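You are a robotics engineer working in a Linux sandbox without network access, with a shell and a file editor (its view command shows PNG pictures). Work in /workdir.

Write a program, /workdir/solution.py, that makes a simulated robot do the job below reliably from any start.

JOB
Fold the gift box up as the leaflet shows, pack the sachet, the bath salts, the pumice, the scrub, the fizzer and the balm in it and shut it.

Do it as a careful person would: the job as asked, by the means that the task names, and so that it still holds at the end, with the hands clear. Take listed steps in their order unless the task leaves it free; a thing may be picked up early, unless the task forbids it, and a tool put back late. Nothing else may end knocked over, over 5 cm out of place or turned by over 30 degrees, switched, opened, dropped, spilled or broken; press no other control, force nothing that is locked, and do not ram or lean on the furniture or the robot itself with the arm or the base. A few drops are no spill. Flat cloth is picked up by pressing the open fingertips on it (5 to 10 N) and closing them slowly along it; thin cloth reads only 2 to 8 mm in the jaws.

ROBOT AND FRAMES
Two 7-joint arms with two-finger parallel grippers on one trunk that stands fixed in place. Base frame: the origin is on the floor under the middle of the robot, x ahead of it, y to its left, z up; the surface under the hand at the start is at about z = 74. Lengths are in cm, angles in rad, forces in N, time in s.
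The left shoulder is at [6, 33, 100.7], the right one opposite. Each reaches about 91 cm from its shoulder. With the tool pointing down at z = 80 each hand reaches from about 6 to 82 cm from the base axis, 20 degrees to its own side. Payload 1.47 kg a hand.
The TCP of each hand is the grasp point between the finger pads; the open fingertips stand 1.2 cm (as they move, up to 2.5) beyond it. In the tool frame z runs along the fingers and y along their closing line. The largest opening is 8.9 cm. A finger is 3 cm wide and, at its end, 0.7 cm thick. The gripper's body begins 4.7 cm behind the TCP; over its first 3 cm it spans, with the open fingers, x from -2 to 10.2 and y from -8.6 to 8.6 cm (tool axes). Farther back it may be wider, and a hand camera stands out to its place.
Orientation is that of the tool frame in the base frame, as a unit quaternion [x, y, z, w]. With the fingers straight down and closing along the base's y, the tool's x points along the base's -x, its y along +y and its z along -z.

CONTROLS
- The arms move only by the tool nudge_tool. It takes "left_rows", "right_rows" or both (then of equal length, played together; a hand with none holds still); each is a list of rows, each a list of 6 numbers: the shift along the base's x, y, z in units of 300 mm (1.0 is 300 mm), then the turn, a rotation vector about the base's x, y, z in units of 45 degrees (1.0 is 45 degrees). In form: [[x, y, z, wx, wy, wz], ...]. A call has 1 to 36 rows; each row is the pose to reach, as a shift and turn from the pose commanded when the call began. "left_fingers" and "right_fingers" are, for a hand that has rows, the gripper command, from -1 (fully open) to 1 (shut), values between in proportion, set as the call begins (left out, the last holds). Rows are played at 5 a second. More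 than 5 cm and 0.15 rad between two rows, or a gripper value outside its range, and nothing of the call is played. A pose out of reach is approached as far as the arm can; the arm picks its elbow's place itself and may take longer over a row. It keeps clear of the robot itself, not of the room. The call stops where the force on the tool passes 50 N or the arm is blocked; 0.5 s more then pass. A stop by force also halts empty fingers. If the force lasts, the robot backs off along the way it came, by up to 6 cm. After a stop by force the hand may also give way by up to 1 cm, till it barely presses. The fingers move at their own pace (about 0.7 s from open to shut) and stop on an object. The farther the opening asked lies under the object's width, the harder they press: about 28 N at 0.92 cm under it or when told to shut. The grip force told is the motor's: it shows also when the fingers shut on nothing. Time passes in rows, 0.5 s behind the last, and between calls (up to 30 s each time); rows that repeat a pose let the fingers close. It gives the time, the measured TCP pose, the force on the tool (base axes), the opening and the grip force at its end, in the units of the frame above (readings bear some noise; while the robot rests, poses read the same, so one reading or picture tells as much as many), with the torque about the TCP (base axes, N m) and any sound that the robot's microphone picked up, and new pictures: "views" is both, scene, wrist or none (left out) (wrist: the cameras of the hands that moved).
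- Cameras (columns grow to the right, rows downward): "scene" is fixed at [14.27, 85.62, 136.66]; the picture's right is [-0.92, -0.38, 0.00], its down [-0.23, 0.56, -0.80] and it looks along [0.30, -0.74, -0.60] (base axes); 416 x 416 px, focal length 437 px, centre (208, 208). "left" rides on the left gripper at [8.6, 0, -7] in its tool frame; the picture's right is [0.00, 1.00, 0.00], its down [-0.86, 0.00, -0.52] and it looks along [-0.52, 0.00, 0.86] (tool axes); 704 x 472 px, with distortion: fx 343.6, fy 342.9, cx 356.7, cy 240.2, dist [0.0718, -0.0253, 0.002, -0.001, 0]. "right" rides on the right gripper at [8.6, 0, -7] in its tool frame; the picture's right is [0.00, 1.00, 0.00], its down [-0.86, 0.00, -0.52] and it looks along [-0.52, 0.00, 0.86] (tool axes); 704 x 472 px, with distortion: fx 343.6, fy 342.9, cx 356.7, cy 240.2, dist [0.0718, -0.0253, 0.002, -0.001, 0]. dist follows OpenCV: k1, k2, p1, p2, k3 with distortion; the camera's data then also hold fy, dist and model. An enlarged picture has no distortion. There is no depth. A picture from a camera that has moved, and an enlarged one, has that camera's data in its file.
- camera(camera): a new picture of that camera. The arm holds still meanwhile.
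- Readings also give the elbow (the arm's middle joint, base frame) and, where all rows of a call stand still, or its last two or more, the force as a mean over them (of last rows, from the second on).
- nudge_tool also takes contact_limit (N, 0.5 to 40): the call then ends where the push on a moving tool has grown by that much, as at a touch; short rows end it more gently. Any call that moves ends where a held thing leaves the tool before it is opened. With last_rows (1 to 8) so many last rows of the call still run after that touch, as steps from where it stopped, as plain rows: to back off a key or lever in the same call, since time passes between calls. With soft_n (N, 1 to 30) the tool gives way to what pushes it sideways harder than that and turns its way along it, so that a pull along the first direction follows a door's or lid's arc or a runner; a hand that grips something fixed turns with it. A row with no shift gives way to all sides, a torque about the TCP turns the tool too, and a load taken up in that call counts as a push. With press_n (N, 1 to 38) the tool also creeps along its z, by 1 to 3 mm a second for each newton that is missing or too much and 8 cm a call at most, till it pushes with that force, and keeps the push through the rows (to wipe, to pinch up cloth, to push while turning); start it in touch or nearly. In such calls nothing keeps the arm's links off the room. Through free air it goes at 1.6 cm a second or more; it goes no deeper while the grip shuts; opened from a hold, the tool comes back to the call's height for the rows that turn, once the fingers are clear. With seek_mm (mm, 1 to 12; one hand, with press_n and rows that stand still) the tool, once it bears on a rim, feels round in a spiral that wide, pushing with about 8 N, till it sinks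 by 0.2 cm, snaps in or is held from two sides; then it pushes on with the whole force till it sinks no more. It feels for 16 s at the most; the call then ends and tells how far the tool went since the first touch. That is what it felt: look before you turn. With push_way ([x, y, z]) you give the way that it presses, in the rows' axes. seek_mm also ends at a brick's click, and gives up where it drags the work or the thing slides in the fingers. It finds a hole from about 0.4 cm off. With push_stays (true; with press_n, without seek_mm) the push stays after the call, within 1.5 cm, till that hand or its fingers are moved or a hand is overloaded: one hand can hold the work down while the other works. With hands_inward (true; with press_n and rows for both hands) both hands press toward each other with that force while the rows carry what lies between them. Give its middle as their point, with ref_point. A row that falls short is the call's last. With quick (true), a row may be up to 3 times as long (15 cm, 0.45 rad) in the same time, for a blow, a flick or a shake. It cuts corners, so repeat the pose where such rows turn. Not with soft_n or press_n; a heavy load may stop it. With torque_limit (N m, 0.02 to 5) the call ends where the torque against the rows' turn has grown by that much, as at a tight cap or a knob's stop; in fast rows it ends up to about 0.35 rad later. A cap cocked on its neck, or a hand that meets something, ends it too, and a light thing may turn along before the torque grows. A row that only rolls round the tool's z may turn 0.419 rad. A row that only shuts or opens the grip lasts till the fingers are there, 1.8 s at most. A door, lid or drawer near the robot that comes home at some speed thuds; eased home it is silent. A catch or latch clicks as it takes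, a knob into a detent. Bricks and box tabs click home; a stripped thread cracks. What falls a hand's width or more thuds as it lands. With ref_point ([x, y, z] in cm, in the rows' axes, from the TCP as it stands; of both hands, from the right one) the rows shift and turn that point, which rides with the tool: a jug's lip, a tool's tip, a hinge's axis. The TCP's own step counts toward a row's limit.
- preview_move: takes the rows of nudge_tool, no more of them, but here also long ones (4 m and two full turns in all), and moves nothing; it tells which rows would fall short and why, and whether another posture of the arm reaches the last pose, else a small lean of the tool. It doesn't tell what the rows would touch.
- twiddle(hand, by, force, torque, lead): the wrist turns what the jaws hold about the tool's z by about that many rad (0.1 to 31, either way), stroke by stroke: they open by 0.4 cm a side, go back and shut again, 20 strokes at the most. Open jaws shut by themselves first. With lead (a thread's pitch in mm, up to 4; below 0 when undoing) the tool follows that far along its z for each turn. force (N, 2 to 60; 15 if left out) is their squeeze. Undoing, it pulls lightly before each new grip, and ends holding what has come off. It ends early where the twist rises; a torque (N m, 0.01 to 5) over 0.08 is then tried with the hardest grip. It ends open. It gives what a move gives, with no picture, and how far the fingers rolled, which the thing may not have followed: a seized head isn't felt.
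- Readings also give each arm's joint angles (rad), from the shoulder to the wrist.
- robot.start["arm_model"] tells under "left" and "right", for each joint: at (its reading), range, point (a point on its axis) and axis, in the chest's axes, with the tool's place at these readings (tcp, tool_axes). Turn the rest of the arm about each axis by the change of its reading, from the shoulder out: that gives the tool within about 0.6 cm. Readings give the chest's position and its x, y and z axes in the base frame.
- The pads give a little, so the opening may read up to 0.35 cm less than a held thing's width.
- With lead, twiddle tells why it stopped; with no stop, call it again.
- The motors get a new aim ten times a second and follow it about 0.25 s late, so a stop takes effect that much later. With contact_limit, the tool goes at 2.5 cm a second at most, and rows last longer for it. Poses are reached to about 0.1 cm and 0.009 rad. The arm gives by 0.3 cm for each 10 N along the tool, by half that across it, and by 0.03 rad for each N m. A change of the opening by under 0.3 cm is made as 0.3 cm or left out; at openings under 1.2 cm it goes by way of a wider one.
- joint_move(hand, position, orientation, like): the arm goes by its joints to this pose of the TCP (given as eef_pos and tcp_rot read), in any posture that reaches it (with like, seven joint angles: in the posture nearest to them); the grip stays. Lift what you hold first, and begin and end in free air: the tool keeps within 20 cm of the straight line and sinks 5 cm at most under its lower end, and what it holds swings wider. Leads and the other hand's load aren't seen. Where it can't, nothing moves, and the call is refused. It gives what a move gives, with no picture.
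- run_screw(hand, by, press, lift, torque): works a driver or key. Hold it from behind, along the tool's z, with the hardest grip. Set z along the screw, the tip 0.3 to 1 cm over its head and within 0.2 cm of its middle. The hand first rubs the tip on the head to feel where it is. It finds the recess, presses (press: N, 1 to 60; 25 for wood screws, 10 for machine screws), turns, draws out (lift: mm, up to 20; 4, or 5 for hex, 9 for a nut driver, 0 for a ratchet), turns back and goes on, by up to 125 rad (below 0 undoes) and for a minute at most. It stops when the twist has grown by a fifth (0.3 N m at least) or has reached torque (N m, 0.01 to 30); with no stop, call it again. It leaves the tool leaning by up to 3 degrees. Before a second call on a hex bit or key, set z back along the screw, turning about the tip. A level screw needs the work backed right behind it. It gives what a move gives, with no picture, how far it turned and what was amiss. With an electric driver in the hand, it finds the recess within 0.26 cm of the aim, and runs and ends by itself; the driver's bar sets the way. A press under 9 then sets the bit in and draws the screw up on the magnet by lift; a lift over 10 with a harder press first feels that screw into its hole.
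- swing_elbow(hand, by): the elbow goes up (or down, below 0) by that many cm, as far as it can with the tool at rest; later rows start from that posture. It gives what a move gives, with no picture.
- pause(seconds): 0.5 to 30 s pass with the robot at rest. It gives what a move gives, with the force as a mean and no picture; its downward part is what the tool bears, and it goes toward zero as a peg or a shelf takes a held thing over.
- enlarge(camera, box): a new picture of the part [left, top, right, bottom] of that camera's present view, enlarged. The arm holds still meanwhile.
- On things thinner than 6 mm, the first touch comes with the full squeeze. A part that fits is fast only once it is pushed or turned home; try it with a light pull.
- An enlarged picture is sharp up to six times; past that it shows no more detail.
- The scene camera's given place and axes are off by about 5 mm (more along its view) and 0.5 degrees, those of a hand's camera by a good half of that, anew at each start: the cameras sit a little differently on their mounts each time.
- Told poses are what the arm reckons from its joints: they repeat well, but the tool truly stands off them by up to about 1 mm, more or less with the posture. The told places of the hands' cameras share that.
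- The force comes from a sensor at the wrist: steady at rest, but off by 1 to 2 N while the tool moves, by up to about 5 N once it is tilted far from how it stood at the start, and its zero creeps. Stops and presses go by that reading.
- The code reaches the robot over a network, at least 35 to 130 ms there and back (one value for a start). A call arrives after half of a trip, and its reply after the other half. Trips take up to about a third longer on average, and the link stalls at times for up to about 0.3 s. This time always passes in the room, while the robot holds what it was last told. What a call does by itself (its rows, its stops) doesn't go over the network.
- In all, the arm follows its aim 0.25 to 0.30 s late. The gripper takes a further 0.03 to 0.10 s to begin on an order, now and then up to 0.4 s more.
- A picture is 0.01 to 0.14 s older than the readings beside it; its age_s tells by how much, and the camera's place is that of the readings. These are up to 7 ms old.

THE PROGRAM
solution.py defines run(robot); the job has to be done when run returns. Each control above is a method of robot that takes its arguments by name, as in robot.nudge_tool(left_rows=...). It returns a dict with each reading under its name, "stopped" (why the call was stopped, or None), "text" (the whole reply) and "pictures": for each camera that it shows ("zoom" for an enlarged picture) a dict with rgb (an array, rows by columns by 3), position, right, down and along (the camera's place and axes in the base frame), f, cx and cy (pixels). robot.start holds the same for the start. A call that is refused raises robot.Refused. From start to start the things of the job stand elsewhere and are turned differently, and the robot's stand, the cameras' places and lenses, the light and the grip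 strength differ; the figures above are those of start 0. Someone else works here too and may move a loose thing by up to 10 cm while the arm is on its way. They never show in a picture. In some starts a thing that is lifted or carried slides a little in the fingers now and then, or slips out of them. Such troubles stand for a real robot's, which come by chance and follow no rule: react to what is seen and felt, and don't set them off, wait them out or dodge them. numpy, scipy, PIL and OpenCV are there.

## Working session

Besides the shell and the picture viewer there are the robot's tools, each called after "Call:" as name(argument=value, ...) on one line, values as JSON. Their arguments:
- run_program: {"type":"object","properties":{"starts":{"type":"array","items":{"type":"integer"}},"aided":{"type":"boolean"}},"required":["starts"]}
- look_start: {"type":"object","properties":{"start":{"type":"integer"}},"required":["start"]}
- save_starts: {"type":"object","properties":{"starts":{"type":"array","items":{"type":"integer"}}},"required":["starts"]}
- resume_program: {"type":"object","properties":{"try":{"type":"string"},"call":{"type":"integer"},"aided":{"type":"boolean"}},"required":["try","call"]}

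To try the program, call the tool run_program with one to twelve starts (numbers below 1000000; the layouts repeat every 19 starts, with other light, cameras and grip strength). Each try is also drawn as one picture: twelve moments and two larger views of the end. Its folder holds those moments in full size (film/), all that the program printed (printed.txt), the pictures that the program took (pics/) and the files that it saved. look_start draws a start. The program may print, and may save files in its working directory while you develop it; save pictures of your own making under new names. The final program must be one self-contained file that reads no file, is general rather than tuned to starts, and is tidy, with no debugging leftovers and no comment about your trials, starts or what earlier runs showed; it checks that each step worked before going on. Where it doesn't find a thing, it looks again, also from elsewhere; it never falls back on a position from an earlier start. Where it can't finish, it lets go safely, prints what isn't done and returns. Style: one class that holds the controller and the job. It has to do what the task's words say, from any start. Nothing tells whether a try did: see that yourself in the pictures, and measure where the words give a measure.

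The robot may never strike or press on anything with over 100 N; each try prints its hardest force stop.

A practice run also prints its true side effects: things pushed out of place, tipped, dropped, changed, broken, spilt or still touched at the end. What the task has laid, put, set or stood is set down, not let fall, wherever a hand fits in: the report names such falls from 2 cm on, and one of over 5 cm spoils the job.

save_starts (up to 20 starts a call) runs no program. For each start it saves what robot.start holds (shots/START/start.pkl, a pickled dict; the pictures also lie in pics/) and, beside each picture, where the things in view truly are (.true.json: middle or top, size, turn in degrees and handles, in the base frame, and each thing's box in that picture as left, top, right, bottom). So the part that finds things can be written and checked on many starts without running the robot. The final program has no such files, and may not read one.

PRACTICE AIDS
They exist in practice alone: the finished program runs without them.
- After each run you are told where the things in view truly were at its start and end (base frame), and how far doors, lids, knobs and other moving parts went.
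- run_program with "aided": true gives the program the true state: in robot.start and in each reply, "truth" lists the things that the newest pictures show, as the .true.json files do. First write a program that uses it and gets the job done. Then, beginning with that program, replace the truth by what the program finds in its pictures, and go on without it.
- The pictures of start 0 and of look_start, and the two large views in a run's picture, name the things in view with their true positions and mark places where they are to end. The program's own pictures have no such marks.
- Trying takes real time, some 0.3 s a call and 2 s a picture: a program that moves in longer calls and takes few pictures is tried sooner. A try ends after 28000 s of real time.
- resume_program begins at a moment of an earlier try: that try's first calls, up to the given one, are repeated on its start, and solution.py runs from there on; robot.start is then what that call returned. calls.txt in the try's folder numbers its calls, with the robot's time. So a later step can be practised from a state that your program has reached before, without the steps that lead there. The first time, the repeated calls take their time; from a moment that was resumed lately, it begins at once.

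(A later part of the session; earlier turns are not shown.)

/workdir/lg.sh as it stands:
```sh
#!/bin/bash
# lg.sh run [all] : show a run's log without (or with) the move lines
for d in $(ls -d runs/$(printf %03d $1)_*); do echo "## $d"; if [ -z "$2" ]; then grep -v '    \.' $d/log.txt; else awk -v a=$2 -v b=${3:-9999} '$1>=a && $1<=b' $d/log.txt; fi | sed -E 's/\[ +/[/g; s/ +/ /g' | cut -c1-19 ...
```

```bash
cd /workdir && ./lg.sh 50
```

```text
## runs/050_start18
9 t15 survey 41.73 21.71 5.3 e(-0.4 -0.4 0.3)
9 t15 spot [41. 20.]
9 t15 == laying the blank square
12 t22 look0 l 76/95 41.71 21.77 5.3 e(-0.4 -0.3 0.3)
17 t30 STOP stopped in row 3 (left hand): the held thing left the tool; the commanded pose is now the measured one
24 t37 look1 lr 319/405 41.89 20.60 3.4 e(-0.1 -0.3 0.4)
27 t40 look2 l 68/96 41.55 20.58 2.7 e(-0.5 -0.3 -0.3)
32 t49 STOP stopped in row 3 (left hand): the held thing left the tool; the commanded pose is now the measured one
38 t54 look3 lr 311/393 41.79 20.39 3.0 e(-0.1 -0.3 1.0)
41 t56 look4 l 67/98 41.43 20.33 2.3 e(-0.5 -0.4 0.3)
46 t65 STOP stopped in row 3 (left hand): the held thing left the tool; the commanded pose is now the measured one
52 t70 look5 lr 321/400 41.77 20.24 2.8 e(-0.0 -0.4 0.8)
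70 t96 calibrated 41.79 20.60 2.0 e(-0.0 0.0 0.0)
70 t96 [np.float64(-0.23), np.float64(-0.25), np.float64(-0.16), np.float64(0.11), np.float64(-0.15), np.float64(0.03), np.float64(-0.27), np.float64(0.06), np.float64(0.23), np.float64(-0.0
70 t96 == the near wall
73 t102 look6 r 127/146 41.76 20.55 1.9 e(-0.0 -0.1 -0.1)
79 t112 look7 l 56/86 42.10 20.86 2.2 e(-0.0 0.1 0.2)
87 t128 look8 l 53/75 42.80 21.02 1.9 e(-0.0 0.0 -0.1) nw31
100 t161 look9 lr 420/463 42.23 20.80 1.3 e(-0.1 -0.0 0.3) nw84 nfe-33 nbe-32
100 t161 == the far wall
103 t166 look10 r 116/130 42.20 20.73 1.3 e(-0.1 -0.1 0.3) nw84 nfe-33 nbe-32
109 t177 look11 l 67/90 42.41 20.98 1.3 e(0.0 -0.0 0.3) nw84 nfe-33 nbe-32
116 t193 SHORT left 0.62 [-0.056, 0.372, 0.363, 2.021, -0.155, 0.831, 1.988]
117 t193 look12 l 55/79 42.36 21.04 1.4 e(-0.0 -0.1 0.4) nw84 nfe-33 nbe-32 fw29
130 t223 look13 lr 414/477 42.35 20.95 1.2 e(-0.1 -0.0 0.2) nw84 nfe-33 nbe-32 fw82 ffe-12 fbe-12
130 t223 == the far back ear
133 t228 look14 r 126/149 42.33 20.93 1.2 e(-0.1 -0.1 0.2) nw84 nfe-34 nbe-33 fw82 ffe-12 fbe-12
139 t238 look15 l 90/129 42.38 21.02 1.2 e(-0.1 0.0 0.2) nw84 nfe-33 nbe-33 fw82 ffe-12 fbe-12
145 t257 look16 l 211/262 42.19 20.51 2.4 e(-0.0 0.0 0.4) nw87 nfe-33 nbe-33 fw78 ffe-12 fbe88
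145 t257 == the near back ear
148 t262 look17 l 99/129 42.29 20.53 2.5 e(0.1 0.0 0.5) nw87 nfe-33 nbe-33 fw78 ffe-12 fbe88
154 t281 look18 l 225/253 43.77 19.56 -0.1 e(-0.0 -0.0 -0.1) nw82 nfe-33 nbe98 fw78 ffe-12 fbe88
154 t281 == the near front ear
155 t283 STOP stopped in row 4 (right hand): the held thing left the tool; the commanded pose is now the measured one
161 t294 look19 l 148/187 43.46 19.78 -0.4 e(-0.0 -0.0 -0.4) nw81 nfe-33 nbe97 fw78 ffe-12 fbe87
167 t303 look20 r 96/98 43.61 19.98 -0.4 e(0.1 0.2 -0.4) nw82 nfe-33 nbe98 fw78 ffe-12 fbe87
173 t321 look21 r 157/212 43.62 19.95 -0.5 e(0.0 0.2 0.5) nw85 nfe84 nbe98 fw79 ffe-12 fbe87
173 t321 == the far front ear
176 t324 look22 r 177/220 43.58 19.97 -0.7 e(-0.0 0.2 0.3) nw85 nfe84 nbe98 fw78 ffe-12 fbe88
182 t342 look23 r 169/223 43.69 19.97 -0.7 e(-0.0 0.2 0.3) nw85 nfe84 nbe98 fw81 ffe82 fbe88
188 t355 look24 r 201/255 43.67 19.93 -0.7 e(-0.0 0.1 0.3) nw85 nfe84 nbe98 fw86 ffe81 fbe88
194 t365 look25 r 203/261 43.69 19.95 -0.7 e(-0.0 0.1 0.3) nw92 nfe83 nbe98 fw86 ffe80 fbe88
194 t365 == the front wall
197 t369 look26 r 68/98 43.72 19.99 -0.8 e(0.0 0.2 0.2) nw92 nfe82 nbe98 fw86 ffe80 fbe88
205 t385 look27 r 60/98 43.86 20.14 -0.6 e(-0.0 0.1 0.4) wt11/15 iw10/5 nw92 nfe82 nbe98 fw86 ffe80 fbe88
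213 t402 STOP stopped in row 5 (right hand): the held thing left the tool; the commanded pose is now the measured one
230 t427 look28 r 174/217 43.81 19.79 -1.4 e(-0.1 0.1 -0.4) fwr53 wt65/55 iw49/60 nw91 nfe82/87 nbe98 fw86 ffe80/85 fbe88
237 t444 STOP stopped in row 3 (left hand): the held thing left the tool; the commanded pose is now the measured one
250 t460 look29 lr 483/505 44.11 22.15 -0.9 e(-0.1 -0.2 0.1) fwr43/39 wt63/57 iw46/58 bw0/-3 nw89 nfe83/86 nbe97 fw86 ffe80/83 fbe87
253 t465 look30 l 119/188 44.14 22.07 -0.7 e(-0.1 -0.2 0.3) fwr43/39 wt65/57 iw48/58 bw0/-3 nw88/90 nfe83/86 nbe97 fw85/87 ffe80/83 fbe87
263 t487 STOP stopped in row 3 (left hand): the held thing left the tool; the commanded pose is now the measured one
276 t506 look31 lr 485/511 44.67 23.71 -0.7 e(-0.0 -0.1 0.3) fwr43/40 wt63/57 iw47/58 bw0/-3 nw89 nfe83/86 nbe97 fw86 ffe81/83 fbe87
276 t506 run > fold_front > ensure > ensure TimeoutError('the front wall')
```

```bash
cd /workdir && ls && wc -l src/* && cat src/a_head.py src/b_move.py
```

```text
build.py
e1.py
e2.py
e3.py
e4.py
e5.py
e6.py
e7.py
e8.py
e9.py
ed.py
last.sh
lg.sh
lib.py
mont.py
ops.py
pics
runs
shots
solution.py
src
start0
t1.py
t2.py
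t3.py
v
vis.py
vt.py
   96 src/a_head.py
  185 src/b_move.py
  175 src/c_see.py
  394 src/d_fold.py
   79 src/dev.py
   66 src/f_job.py
  995 total
"""Fold the gift box, pack the six toiletries into it and shut it.

Lengths are in cm and angles in degrees. The box frame has its origin on the table under the middle of the
base panel, x pointing away from the robot and y toward the lid. Every crease is folded past its final
angle and held, since card springs back, and every step is checked by fitting a model of the card to the
hand cameras' pictures.
"""
import math

import cv2
import numpy as np
from scipy.spatial.transform import Rotation

TABLE = 74.0
CARD = 0.3
SHOULDER = {'left': np.array([6.0, 33.0]), 'right': np.array([6.0, -33.0])}
OPEN = 8.89
PAD = 0.6
LENS = (8.6, 0, -7)
NEAR, FAR = -1, 1
SIDE = {NEAR: 'near', FAR: 'far'}


def vec(*values):
    return np.array(values, float)


def sin(angle):
    return math.sin(math.radians(angle))


def cos(angle):
    return math.cos(math.radians(angle))


def wrap(angle, period=360):
    return (angle + period / 2) % period - period / 2


def turn(axis, angle):
    return cv2.Rodrigues(vec(*axis) * math.radians(angle))[0]


def yawed(angle):
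    return turn((0, 0, 1), angle)


def tool(camera, lean=0, toward=0):
    """Fingers down with the hand camera at the azimuth `camera`, then the wrist leant `toward` an azimuth."""
    return turn((-sin(toward), cos(toward), 0), lean) @ yawed(camera) @ np.diag([1.0, -1, -1])


def pointing(way, camera):
    """Fingers along `way`, with the hand camera as nearly toward `camera` as it can be."""
    z = vec(*way) / np.linalg.norm(way)
    y = np.cross(z, camera)
    y /= np.linalg.norm(y)
    return np.column_stack([np.cross(y, z), y, z])


def tips(opening=0.0):
    """The point between the fingertips, in the tool frame; they swing on arcs as the jaws close."""
    return vec(0, 0, math.sqrt(5.5 ** 2 - (opening / 2 - 0.9) ** 2) - 3.0)


def fingertip(rot, side, opening=0.0, back=False):
    """The end of the pad, or of the back, of the finger that lies toward `side`."""
    return tips(opening) + (0, np.sign(rot[:, 1] @ side) * (opening / 2 + PAD * back), 0)


def blank_panels():
    """The flat blank: name -> (parent, point on the crease, direction away from it, convex outline)."""
    def band(y0, y1, half0, half1):
        return [(-half0, y0), (half0, y0), (half1, y1), (-half1, y1)]

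    panels = {'base': (None, (0, 0), (0, 1), band(-8.15, 8.15, 9.65, 9.65)),
              'front wall': ('base', (0, -8.15), (0, -1), band(-8.15, -12.95, 9.85, 9.85)),
              'wall top': ('front wall', (0, -12.95), (0, -1), band(-12.95, -13.65, 9.6, 9.6)),
              'inner wall': ('wall top', (0, -13.65), (0, -1), band(-13.65, -18.35, 9.4, 9.1)),
              'back wall': ('base', (0, 8.15), (0, 1), band(8.15, 12.95, 9.7, 9.7)),
              'lid': ('back wall', (0, 12.95), (0, 1), band(12.95, 28.3, 9.2, 9.2)),
              'flap': ('lid', (0, 28.3), (0, 1), band(28.3, 32.3, 8.6, 7.5))}
    for k, side in SIDE.items():
        wall = side + ' wall'
        panels[wall] = ('base', (9.65 * k, 0), (k, 0),
                        [(9.65 * k, -7.85), (14.47 * k, -7.85), (14.47 * k, 7.85), (9.65 * k, 7.85)])
        for end, e, tip in (('front', -1, 13.9), ('back', 1, 13.4)):
            ear = [(10, 7.85), (14.3, 7.85), (14.3, tip - 2), (13.3, tip), (10, tip)]
            panels[f'{side} {end} ear'] = (wall, (0, 7.8 * e), (0, e), [(x * k, y * e) for x, y in ear])
        wing = [(9.18 + d, 13.6 + 0.27 * d * d) for d in range(5)] + [(13.2, 26.2), (9.18, 27.7)]
        panels[side + ' wing'] = ('lid', (9.18 * k, 0), (k, 0), [(x * k, y) for x, y in wing])
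    return panels


PANELS = blank_panels()
GRID = np.dstack([*np.mgrid[0:110, -60:90], np.full((110, 150), TABLE)])


class GiftPacker:
    def __init__(self, robot):
        self.robot = robot
        self.reading = robot.start
        self.aim = {hand: self.pose_of(hand) for hand in SHOULDER}
        self.box = {**dict.fromkeys(PANELS, 0.0), 'x': 0.0, 'y': 0.0, 'yaw': 0.0}
        self.busy = set()
        self.clicks = 0
        self.build_model()

    # Moving the hands

    def call(self, control, **arguments):
        reply = getattr(self.robot, control)(**arguments)
        if 'left_eef_pos' in reply:
            self.reading = reply
        self.clicks += str(reply.get('heard')).count('click')
        return reply

    def pose_of(self, hand):
        return vec(*self.reading[hand + '_eef_pos']), Rotation.from_quat(self.reading[hand + '_tcp_rot']).as_matrix()

    def sync(self, hand):
        self.aim[hand] = self.pose_of(hand)

    def at(self, point, rot, offset=tips()):
        """The pose that puts `offset` of the tool on a point of the box frame, with `rot` in the box frame."""
        axes = yawed(self.box['yaw'])
        return vec(self.box['x'], self.box['y'], TABLE) + axes @ (vec(*point) - rot @ offset), axes @ rot

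    def local(self, point):
        return yawed(-self.box['yaw']) @ (point - vec(self.box['x'], self.box['y'], TABLE))

    def where(self, hand, offset=tips()):
        place, rot = self.pose_of(hand)
        return self.local(place + rot @ offset)

    def force(self, hand):
        """The force on the tool in the box frame."""
        force = self.reading.get(hand + '_mean force', self.reading[hand + '_contact_force'])
        return yawed(-self.box['yaw']) @ force

    def eased(self, hand, point, rot):
        """The orientation, leant toward or away from the shoulder as far as the arm's reach asks for."""
        x, y, _ = self.local(vec(*SHOULDER[hand], TABLE)) - vec(*point) + 27 * rot[:, 2]
        distance = math.hypot(x, y)
        excess = np.clip(distance - np.clip(distance, 26, 68), -9, 13)
        return turn((-y / distance, x / distance, 0), math.degrees(math.asin(excess / 27))) @ rot

    def move(self, hand, poses, opening=None, step=3.0, hold=1, **options):
        """Go through the poses in straight lines and rest for `hold` rows; tells if a touch ended the move."""
        path = [self.aim[hand]]
        for place, rot in poses:
            start, first = path[-1]
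            spin = Rotation.from_matrix(rot @ first.T).as_rotvec(degrees=True)
            count = max(1, math.ceil(max(np.linalg.norm(place - start) / step, np.linalg.norm(spin) / 8)))
            path += [(start + (place - start) * t, turn(spin, t) @ first) for t in np.arange(1, count + 1) / count]
        path = path[1:] + path[-1:] * hold
        if opening is not None:
            options[hand + '_fingers'] = 1 - 2 * opening / OPEN
        while path:
            (start, first), rows = self.aim[hand], []
            for place, rot in path[:36]:
                spin = Rotation.from_matrix(rot @ first.T).as_rotvec(degrees=True)
                if np.linalg.norm(spin) > 165:
                    break
                rows.append([*((place - start) / 30).tolist(), *(spin / 45).tolist()])
            stopped = self.call('nudge_tool', **{hand + '_rows': rows}, **options)['stopped']
            if stopped:
                self.sync(hand)
                if 'changed by' in stopped:
                    return True
                if 'held thing' not in stopped:
                    raise RuntimeError(stopped)
                gaps = [self.gap(hand, pose) for pose in path[:len(rows)]]
                return self.move(hand, path[int(np.argmin(gaps)):], step=step, hold=0, **options)
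            self.aim[hand], path = path[len(rows) - 1], path[len(rows):]
            if 'press_n' not in options and self.gap(hand) > 0.5 + 0.1 * np.linalg.norm(self.force(hand)):
                self.fell_short(hand)
        return False

    def fell_short(self, hand):
        self.sync(hand)

    def gap(self, hand, pose=None):
        """How far the tool is from a pose, or from its aim, with the turn counted over a finger's length."""
        (place, rot), (goal, goal_rot) = self.pose_of(hand), pose or self.aim[hand]
        return np.linalg.norm(place - goal) + 5 * Rotation.from_matrix(rot @ goal_rot.T).magnitude()

    def shift(self, hand, way, **options):
        place, rot = self.aim[hand]
        return self.move(hand, [(place + way, rot)], **options)

    def jaws(self, hand, opening):
        self.move(hand, [], opening, hold=4)
        return self.reading[hand + '_opening']

    def travel(self, hand, pose, height, opening=None):
        """Go to a pose by way of the given height of the TCP over the table."""
        (start, first), (end, rot) = self.aim[hand], pose
        if self.gap(hand, pose) > 2:
            up, over = (vec(*place[:2], max(place[2], TABLE + height)) for place in (start, end))
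            self.move(hand, [(up, first), (over, rot)], opening, step=4, hold=0)
        self.move(hand, [pose], opening)
        if self.gap(hand, pose) > 1.5:
            raise RuntimeError(f'the {hand} hand does not get to its place')

    def unwind(self, hand, pose):
        """Go to a pose high over the table with the wrist untwisted.

        The left elbow is kept up; the right one is kept inward, away from the wall at that end of the table.
        """
        place, rot = pose
        x, y = place[:2] - SHOULDER[hand]
        heading = math.atan2(y, x)
        roll = wrap(math.atan2(rot[1, 0], rot[0, 0]) - heading, 2 * math.pi)
        like = {'left': [-heading, 0.0, 0.0, 1.7, 0.0, 1.3, roll],
                'right': [heading - 2.0, -0.7, 1.7, 1.9, 0.7, 1.3, -roll - 0.6]}[hand]
        for _ in range(3):
            stopped = self.call('joint_move', hand=hand, position=place.tolist(),
                                orientation=Rotation.from_matrix(rot).as_quat().tolist(), like=like)['stopped']
            self.sync(hand)
            if not stopped:
                return
            self.shift(hand, vec(-5, 4, 2))
        raise RuntimeError(stopped)

    def swing_in_right(self):
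        """Bring the right hand to the table; from out beside the robot it comes in over its shoulder."""
        (place, rot), axis = self.aim['right'], vec(*SHOULDER['right'], 0)
        x, y, z = place - axis
        if y < -0.6 * abs(x):
            self.move('right', [(axis + (-2, 0.9 * y, z + 6), rot)], 0)
            self.move('right', [(axis + (-2, -12, 127), rot), (axis + (0, 7, 127), rot)])
        self.unwind('right', (vec(40, -6, TABLE + 30), tool(0)))

    def press(self, hand, force, poses=(), hold=5, **options):
        self.move(hand, poses, hold=hold, press_n=force, push_way=[0, 0, -1], **options)

    def lift_off(self, hand, height=8):
        """Rise from a press, during which the aim has crept by an unknown amount."""
        top = self.pose_of(hand)[0][2] + height
        self.call('nudge_tool', **{hand + '_rows': [[0, 0, z / 30, 0, 0, 0] for z in (1, 2.5, 4, 4, 4)]})
        self.sync(hand)
        self.shift(hand, vec(0, 0, top - self.aim[hand][0][2]))
        self.busy.discard(hand)

    def lid_is_up(self):
        return self.box['back wall'] + self.box['lid'] > 15

    def clearance(self, hand):
        return 31 if hand == 'left' and self.lid_is_up() else 14

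    def park(self, hand):
        self.travel(hand, self.parking(hand), self.clearance(hand))

    def parking(self, hand):
        """Where a hand is out of the other's way and its camera sees the box."""
        if hand == 'right':
            return self.at((15, -20, 28), self.eased(hand, (6, -19, 18), tool(0, 8, -90)), LENS)
        return self.at((7, 22, 42) if self.lid_is_up() else (5, 11, 32), tool(0, 15, 180), LENS)

    def approach(self, hand, point, rot, offset, opening):
        """Hover at a point of the box frame, and follow the box if it is seen to have moved."""
        for _ in range(3):
            self.travel(hand, self.at(point, rot, offset), self.clearance(hand), opening)
            self.look(hand)
            if self.gap(hand, self.at(point, rot, offset)) < 1.2:
                return
        raise RuntimeError('the box does not keep its place')

    def hold(self, hand, x, y, rot, opening, force):
        """Pin the card to the table with the fingertips."""
        low = CARD + 1.6 * abs(rot[2, 0]) + (PAD + opening / 2) * abs(rot[2, 1])
        self.approach(hand, (x, y, 10), rot, tips(opening), opening)
        self.move(hand, [self.at((x, y, low + 0.3), rot, tips(opening))], step=2)
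        self.busy.add(hand)
        self.press(hand, 9, hold=4)
        self.press(hand, force, hold=6, push_stays=True)

    def wait(self, seconds):
        self.call('pause', seconds=seconds)
```

```bash
cd /workdir && cat src/d_fold.py
```

```text
    # Finding the box and room for it

    def shoot(self, camera):
        return self.prepared(self.call('camera', camera=camera)['pictures'][camera], camera)

    def refit(self, pictures, state, loose=()):
        """Fit the box's place and its bent creases, of which the `loose` ones may be far from the state's."""
        spreads = {name: 2.5 for name in PANELS if abs(state[name]) > 4}
        spreads.update(dict.fromkeys(loose, 15), x=1.0, y=1.0, yaw=3.0)
        state = self.fit(pictures, state, spreads, (16, 12, 8, 5, 3, 3))
        found, shown = self.support(pictures, state)
        return state, found, shown

    def look(self, *hands, guesses=({},)):
        """Update the box from new pictures, starting from the guess at its creases that they bear out best."""
        pictures = [self.shoot(hand) for hand in hands]
        fits = [self.refit(pictures, {**self.box, **guess}, guess) for guess in guesses]
        self.box, found, shown = max(fits, key=lambda fit: 3 * fit[1] - fit[2])
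        self.seen = found, shown, pictures, fits

    def inspect(self, guesses=({},)):
        """Look at the box with each hand that is free."""
        hands = [hand for hand in SHOULDER if hand not in self.busy]
        self.box.update(guesses[0])
        for hand in hands:
            self.park(hand)
        self.look(*hands, guesses=guesses)

    def locate_blank(self, pictures):
        """Search the whole table for the flat blank, either way round."""
        fits = []
        for heading in (0, 90, 180, 270):
            start = {**self.box, 'x': 50, 'y': 10}
            state = self.search(pictures, start, 35, 2.5, heading + np.arange(-45, 45, 9.0))
            state = self.search(pictures, state, 3, 1, state['yaw'] + np.arange(-9, 10, 3.0))
            fits.append(self.refit(pictures, state))
        self.box, found, shown = max(fits, key=lambda fit: fit[1])
        self.box['yaw'] = wrap(self.box['yaw'])
        return found > 0.45 * shown > 0

    def map_table(self, pictures):
        """Mark the bare table on a 1 cm grid: what some picture shows as the blank or as the wood round it."""
        self.free = np.zeros(GRID.shape[:2], bool)
        for picture in pictures:
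            rays = self.project(picture, self.box, GRID)
            red, green, blue = np.moveaxis(self.sample(picture, picture['rgb'], rays), -1, 0)
            depth, _ = self.first_hit(picture, self.box, self.frames(self.box), rays.reshape(-1, 2))
            outside = cv2.distanceTransform(np.uint8(np.isinf(depth).reshape(red.shape)), cv2.DIST_L2, 3)
            warmth = (green - blue) / (red + green + blue + 30)
            beside = warmth[(outside > 1) & (outside < 4) & (red > 70)]
            if len(beside) > 40:
                self.free |= (outside <= 1) | (warmth > 0.6 * np.percentile(beside, 60)) & (red > green - 3)
        self.free = cv2.medianBlur(np.uint8(self.free), 3)

    def spot(self, near, far, front, back):
        """Where the box, with this much room on each side, lies on bare table and both arms work best."""
        taken = cv2.boxFilter(np.float32(1 - self.free), -1, (front + back + 1, near + far + 1),
                              anchor=(front, near), normalize=False)
        places = GRID[..., :2]
        stretch = np.linalg.norm(places - SHOULDER['right'], axis=2) - 64
        cost = taken + 0.5 * np.linalg.norm(places - (43, 20), axis=2) + stretch.clip(0)
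        return places.reshape(-1, 2)[cost.argmin()]

    def overhead(self, x, y, height, camera=0):
        """The pose from which a hand camera looks straight down."""
        return self.at((x, y, height), tool(camera, 31, camera + 180), LENS)

    def survey(self):
        pictures = [self.prepared(picture, camera) for camera, picture in self.robot.start['pictures'].items()]
        self.locate_blank(pictures)
        x, y = self.box['x'], self.box['y']
        views = [(vec(x + dx, y + dy, TABLE + 50) - rot @ LENS, rot)
                 for dx, dy, rot in ((2, 16, tool(0, 31, 180)), (6, 0, tool(-20, 31, 160)), (6, 12, tool(30, 25, 210)))]
        self.unwind('left', views[0])
        self.swing_in_right()
        pictures = [self.shoot('right')]
        for pose in views:
            self.move('left', [pose], OPEN)
            pictures.append(self.shoot('left'))
        if not self.locate_blank(pictures):
            raise RuntimeError('the blank is not in sight')
        self.map_table(pictures)

    def misplaced(self, goal):
        return math.dist(goal, (self.box['x'], self.box['y'])) > 1.5 or abs(self.box['yaw']) > 3

    def carried(self, pose, goal):
        """The poses through which a hand at `pose` takes the box to the goal and turns it square."""
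        (place, rot), start = pose, vec(self.box['x'], self.box['y'], 0)
        spins = ((t, yawed(-self.box['yaw'] * t)) for t in np.linspace(0, 1, 9)[1:])
        poses = [(start + t * (vec(*goal, 0) - start) + spin @ (place - start), spin @ rot) for t, spin in spins]
        self.box.update(x=goal[0], y=goal[1], yaw=0.0)
        return poses

    def lay_blank(self, goal):
        """Slide the blank under two fingertips."""
        self.hold('left', 0, 5, tool(0), 8, 12)
        self.sync('left')
        self.press('left', 12, self.carried(self.aim['left'], goal), step=0.8, hold=2)
        self.lift_off('left')
        self.inspect()

    def calibrate(self):
        """Find how the hand cameras sit on their mounts, from views of the flat blank."""
        pictures = []
        for hand, poses in (('right', [self.overhead(-2, -7, 30, 10), self.overhead(-2, -6, 24, 90)]),
                            ('left', [self.overhead(2, 10, 34), self.at((0, 16, 24), tool(90), LENS)])):
            if hand == 'right':
                self.travel('left', self.overhead(2, 24, 40), 14)
            for pose in poses:
                self.travel(hand, pose, 14)
                pictures.append(self.shoot(hand))
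            self.park(hand)
        spreads = {(hand, i): 0.3 for hand in SHOULDER for i in range(6)}
        self.box = self.fit(pictures, self.box, {**spreads, 'x': 1, 'y': 1, 'yaw': 3})

    # Folding

    def panel(self, name, **angles):
        """A panel's rotation and shift in the box frame, with some creases at other angles than now."""
        angles = {key.replace('_', ' '): angle for key, angle in angles.items()}
        rot, shift = self.frames({**self.box, **angles, 'x': 0, 'y': 0, 'yaw': 0})[name]
        return rot, shift - (0, 0, TABLE)

    def steady_with_right(self, x, y, opening, force):
        """Hold the card with the right hand leant well out of the left one's way."""
        shoulder = self.local(vec(*SHOULDER['right'], TABLE))
        toward = -90 - np.clip(2.5 * (math.dist(shoulder[:2], (x, y)) - 72), 0, 20)
        self.hold('right', x, y, tool(toward + 180, 40, toward), opening, force)

    def catch_edge(self, hand, azimuth, crease, width, along, camera, top):
        """Hook a flat panel by its cut edge with one pad, and bend it up enough for a finger to get under it."""
        out, rot = vec(cos(azimuth), sin(azimuth), 0), tool(camera, 3, azimuth)
        pad = fingertip(rot, out, OPEN)

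        def pose(distance, z):
            return self.at(out * distance + along + (0, 0, z), rot, pad)

        def arc(z):
            return pose(edge - width + (1 - 0.9 / width) * math.sqrt(width ** 2 - z * z),
                        floor + z * (1 - 0.8 * z / width ** 2))

        self.approach(hand, out * (crease + width + 0.7) + along + (0, 0, 5), rot, pad, OPEN)
        self.move(hand, [pose(crease + width + 0.6, 0.8)], step=1.5, hold=3)
        zero = self.force(hand)
        self.move(hand, [pose(crease + width + 0.6, 0.1)])
        self.press(hand, 5, hold=4)
        for distance in crease + width - vec(0.8, 1.1, 1.4, 1.7):
            self.press(hand, 5, [pose(distance, 0.1)], step=0.25, hold=2)
            if (self.force(hand) - zero) @ out > 7:
                break
        edge, floor = self.where(hand, pad) @ out, self.where(hand, pad)[2]
        self.aim[hand] = pose(distance, floor - 0.15)
        self.move(hand, [arc(z) for z in (0, 0, 0.1, 0.25, 0.5, 0.8, 1.1, 1.4)], hold=2)
        if (self.force(hand) - zero) @ out > 2:
            angles = np.arange(math.degrees(math.asin(1.4 / width)) + 5, top + 2, 5)
            self.move(hand, [arc(width * sin(angle)) for angle in angles], hold=12)
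        z = width * sin(top)
        self.move(hand, [pose(self.where(hand, pad) @ out + 2, z + 0.5), pose(edge + 1, z + 1), pose(edge + 2, z + 3)])
        self.sync(hand)

    def fold_wall(self, k):
        wall, out = SIDE[k] + ' wall', vec(k, 0, 0)
        ears = [f'{SIDE[k]} {end} ear' for end in ('front', 'back')]
        self.steady_with_right(-4.5 * k, -3, 0, 35)
        if self.box[wall] < 18:
            self.catch_edge('left', 90 - 90 * k, 9.65, 4.82, vec(0, -3, 0), 90, 65)
            self.look('left', guesses=[{wall: angle} for angle in (30, 15, 0)])
            if self.box[wall] < 18:
                raise RuntimeError(f'the edge of the {wall} slipped off the pad')
        rot = tool(90)
        face = fingertip(rot, -out, back=True)

        def pose(x, z):
            return self.at((k * x, -3, z), rot, face)

        def arc(angle, radius=3.8):
            return pose(9.65 + radius * cos(angle) + 0.15 * sin(angle), 0.15 + radius * sin(angle) - 0.15 * cos(angle))

        self.travel('left', pose(15.3, 6), 10, opening=0)
        rising = [pose(10.05 + 4.82 * cos(a), 4.82 * sin(a) - 1.7) for a in (30, 37, 43, 50, 60, 70, 80, 90)]
        over = [arc(100, 3.5)] + [arc(a) for a in (*range(110, 131, 5), *range(134, 160, 4), 160)]
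        self.move('left', [pose(15.3, 0.6)] + rising + over)
        self.wait(8)
        self.move('left', [arc(a) for a in range(140, 89, -10)] + [pose(12, 4), pose(12, 9)])
        self.lift_off('right')
        self.inspect([{wall: angle, **dict.fromkeys(ears, bent)} for angle, bent in ((85, -20), (60, 0), (30, 0))])

    def fold_ear(self, k, end):
        """Sweep an ear inward with the shut fingers; the back ears fall to the left hand."""
        ear, wall = f'{SIDE[k]} {end} ear', SIDE[k] + ' wall'
        hand, e, camera, top = ('left', 1, 90, 150) if end == 'back' else ('right', -1, -45, 140)
        if end == 'back' and 'right' not in self.busy:
            self.steady_with_right(0, -6, 5, 22)
        if end == 'front':
            self.steady_with_left()
        rot = self.eased(hand, (11.5 * k, 9 * e, 0), tool(camera))

        def point(angle, gap=0.0):
            normal = vec(k * cos(angle), e * sin(angle), 0)
            across, along = abs(normal @ rot[:, 0]), abs(normal @ rot[:, 1])
            half = max(1.6 * across + PAD * along, 0.85 * across + 1.3 * along)
            hinge = vec(k * (9.85 + 2.5 * cos(min(self.box[wall], 90))), 7.8 * e, 2.6)
            return hinge + 4.3 * vec(-k * sin(angle), e * cos(angle), 0) + normal * (half + 0.15 + gap)

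        first = min(self.box[ear], 20) - 5
        self.approach(hand, point(first, 1.2) + (0, 0, 6), rot, tips(), 0)
        angles = np.linspace(first, top, 17)
        self.move(hand, [self.at(point(first, 1.2), rot)] + [self.at(point(angle), rot) for angle in angles])
        self.wait(7)
        self.move(hand, [self.at(point(angle), rot) for angle in range(top - 10, 59, -20)])
        self.inspect([{ear: angle, wall: self.box[wall]} for angle in (87, 110, 60, 30, 0)])

    def steady_with_left(self):
        if 'right' in self.busy:
            self.lift_off('right')
            self.park('right')
        if 'left' not in self.busy:
            self.hold('left', 0, 3, tool(90, 15, 90), 6, 25)

    def seat_ear(self, k):
        """Push a front ear down onto the base, which draws its wall upright."""
        wall = SIDE[k] + ' wall'
        rot = self.eased('right', (6 * k, -7.8, 0), tool(-60))
        self.steady_with_left()
        points = [vec(k * (9.65 + 4.65 * cos(a) - 3.6 * sin(a)), -7.8, 0.15 + 4.65 * sin(a) + 3.6 * cos(a))
                  for a in np.linspace(min(self.box[wall], 86) - 6, 94, 6)]
        self.travel('right', self.at(points[0], rot), 12, opening=0)
        self.move('right', [self.at(point, rot) for point in points], hold=6)
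        self.inspect([{wall: 88}])

    def roll_front(self):
        """Raise the front wall, roll the inner wall down over the ears and pinch the three layers together."""
        chain, rot, opening = ('front wall', 'wall top', 'inner wall'), tool(0), 4.2
        self.steady_with_left()
        if self.free_edge()[1] < 1.2:
            self.catch_edge('right', -90, 13.3, 5.05, vec(0, 0, 0), 0, 60)
            self.look('right', guesses=[dict(zip(chain, (0, a, a))) for a in (12, 20, 0)])
        reach, height = self.free_edge()
        if height < 1.2:
            raise RuntimeError('the edge of the inner wall slipped off the pad')
        back, pad = (fingertip(rot, (0, 1, 0), opening, back) for back in (True, False))
        radius, first = math.hypot(reach, height) - 0.25, math.degrees(math.atan2(height, reach))
        self.travel('right', self.at((0, -19.5, 8), rot, back), 12, opening)
        self.move('right', [self.at(point, rot, back) for point in (
            (0, -19.3, 0.4),
            *((0, -8.45 - radius * cos(a), radius * sin(a) - 1.6) for a in np.linspace(max(first, 12), 100, 16)),
            *((0, -7.9 + 3.65 * sin(a) - 0.2 * cos(a), 5 + 3.65 * cos(a) + 0.3 * sin(a)) for a in range(30, 91, 10)))])
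        for z in (4.3, 3.3, 2.3, 1.3):
            self.move('right', [self.at((0, -4.6, z), rot, pad)], step=0.4, hold=2)
            if self.force('right')[2] > 18:
                raise RuntimeError('the inner wall has landed on an ear')
        for opening, y in ((3.2, -6.8), (2.2, -7.3), (0, -7.8), (0, -8.2), (0, -8.6), (0, -8.9)):
            self.move('right', [self.at((0, y, 1.3), rot, tips(max(opening, 1)))], opening, hold=4)
            if self.reading['right_opening'] < 1.2:
                break
        self.move('right', [self.at((0, -7.9, 1.5), rot)], 3, hold=3)
        self.move('right', [self.at((0, -7.8, 7.5), rot)])
        self.jaws('right', 0)
        self.move('right', [self.at((0, -7.65, 5.6), rot)])
        self.press('right', 9)
        self.press('right', 22)
        self.lift_off('right')
        self.inspect([dict(zip(chain, angles)) for angles in ((90, 90, 90), (50, 55, 40), (20, 30, 20))])

    def free_edge(self):
        """How far the inner wall's cut edge lies in front of the base, and how high."""
        rot, shift = self.panel('inner wall')
        _, y, z = rot @ (0, -18.35, CARD / 2) + shift
        return -8.15 - y, z - CARD / 2

    def pinch_front(self):
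        """Hold the box by its finished front wall."""
        if 'right' not in self.busy:
            self.approach('right', (0, -7.8, 9), tool(0), tips(), 3.2)
            self.move('right', [self.at((0, -7.8, 2), tool(0))], step=1.5)
            self.busy.add('right')
            if not 0.6 < self.jaws('right', 0) < 1.3:
                raise RuntimeError('the front wall is not in the jaws')

    def release_front(self):
        if 'right' in self.busy:
            self.jaws('right', 3)
            self.lift_off('right')

    def lift_flap(self):
        self.hold('right', 0, -1, self.eased('right', (0, -1, 0), tool(90, 27, -90)), 6, 30)
        self.catch_edge('left', 90, 28.3, 4.0, vec(0, 0, 0), 0, 55)
        self.look('left', guesses=[{'flap': angle} for angle in (25, 12, 0)])
        self.lift_off('right')

    def raise_back(self):
        """Scoop the lid up by its flap, then grip the flap and draw the back wall upright."""
        rot, flap = tool(0), self.box['flap']
        pad = fingertip(rot, (0, 1, 0), OPEN)

        def under_edge(lid, depth):
            give = min(0.3 * lid, 11)
            spin, shift = self.panel('flap', back_wall=give, lid=lid, flap=flap + give)
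            x, y, z = spin @ (0, 32.3, 0) + shift
            return x, y, max(z - depth, 0.3)

        def over_crease(back, lid):
            spin, shift = self.panel('lid', back_wall=back, lid=lid)
            return self.at(spin @ (0, 28.3, CARD / 2) + shift + (0, 0, 1.3), rot)

        self.pinch_front()
        self.approach('left', (0, 33.5, 6), rot, pad, OPEN)
        points = [(0, 33.5, 0.3)] + [under_edge(lid, 1.8) for lid in range(1, 47, 2)]
        self.move('left', [self.at(point, rot, pad) for point in points])
        self.move('left', [self.at(under_edge(50, 2.0), rot)], 0, step=1, hold=3)
        if self.reading['left_opening'] > 0.15:
            self.move('left', [over_crease(back, 44 - (back - 18) * 0.37) for back in range(18, 89, 5)])
            self.wait(7)
            self.move('left', [over_crease(back, 22) for back in range(80, 44, -7)])
        self.jaws('left', 4)
        self.inspect([{'back wall': back, 'lid': lid, 'flap': 5} for back, lid in ((42, 22), (25, 25), (0, 20), (0, 0))])

    def slide_box(self, goal):
        self.pinch_front()
        self.move('right', self.carried(self.aim['right'], goal), step=1)
        self.inspect()

    def lid_guesses(self, name, angles):
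        return [{name: angle, 'back wall': self.box['back wall'], 'lid': self.box['lid']} for angle in angles]

    def twist_wing(self, k):
        """Grip a wing from above and turn it about its crease."""
        wing = SIDE[k] + ' wing'

        def pose(angle, away=0):
            rot, shift = self.panel(wing, **{wing: angle})
            way = -rot @ (k * sin(20), cos(20), 0)
            return self.at(rot @ (11.9 * k, 24.2, CARD / 2) + shift - way * away, pointing(way, rot[:, 0]))

        self.pinch_front()
        first = self.box[wing]
        self.travel('left', pose(first, 7), 31, opening=5)
        self.move('left', [pose(first)])
        if self.jaws('left', 0) > 0.15:
            self.move('left', [pose(angle) for angle in np.linspace(first, 135, 22)])
            self.wait(7)
            self.move('left', [pose(angle) for angle in np.linspace(135, 85, 8)])
            first = 85
        self.jaws('left', 2.5)
        self.move('left', [pose(first, 9)])
        self.inspect(self.lid_guesses(wing, (79, 55, 25, 0)))

    def crease_wing(self, k):
        """Squeeze a half-folded wing flat onto the lid, so that it springs back to a little past square."""
        wing = SIDE[k] + ' wing'
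        rot, shift = self.panel('lid')
        out, up, inside = k * rot[:, 0], rot[:, 1], rot[:, 2]

        def pose(roll, opening, away=0, slack=0.0):
            across, side = sin(roll) * out + cos(roll) * inside, cos(roll) * out - sin(roll) * inside
            way, width = -cos(30) * up - sin(30) * side, cos(30) * side - sin(30) * up
            point = rot @ (7 * k, 25.4, 0) + shift + 1.6 * width + across * opening / 2 - way * away
            return self.at(point, pointing(way, k * width), tips(opening + slack))

        self.pinch_front()
        self.travel('left', pose(45, 4.8, 7, 2.5), 31, opening=7.3)
        self.move('left', [pose(45, 4.8, 0, 2.5)], step=1.5)
        for roll, opening in ((42, 4.0), (33, 3.2), (22, 2.4), (14, 1.6)):
            self.move('left', [pose(roll, opening)], opening, hold=2)
        self.move('left', [pose(8, 0.6)], 0, hold=2)
        self.wait(5)
        self.move('left', [pose(25, 3.5)], 3.5)
        self.move('left', [pose(45, 4.8, 0, 2.5)], 7.3, hold=2)
        self.move('left', [pose(45, 4.8, 8, 2.5)])
        self.inspect(self.lid_guesses(wing, (100, 80)))

    def twist_flap(self):
        """Grip the flap and turn it about its crease, drawing the lid back to make room for the hand."""
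        rest = vec(self.box['back wall'], self.box['lid'], self.box['flap'])
        bent, set_ = vec(22, 10, 105), vec(rest[0] - 6, rest[1], 55)

        def pose(angles, away=0):
            rot, shift = self.panel('flap', **dict(zip(('back wall', 'lid', 'flap'), angles)))
            return self.at(rot @ (0, 30.6 + away, CARD / 2) + shift, pointing(-rot[:, 1], (1, 0, 0)))

        self.pinch_front()
        self.travel('left', pose(rest, 5), 31, opening=5)
        self.move('left', [pose(rest)])
        if self.jaws('left', 0) > 0.15:
            self.move('left', [pose(angles) for angles in np.linspace(rest, bent, 16)])
            self.wait(6)
            self.move('left', [pose(angles) for angles in np.linspace(bent, set_, 8)])
            rest = set_
        self.jaws('left', 3)
        self.move('left', [pose(rest, 5)])
        self.inspect([{'back wall': back, 'lid': self.box['lid'], 'flap': flap}
                      for back in (34, 45) for flap in (54, 25, 0)])
```

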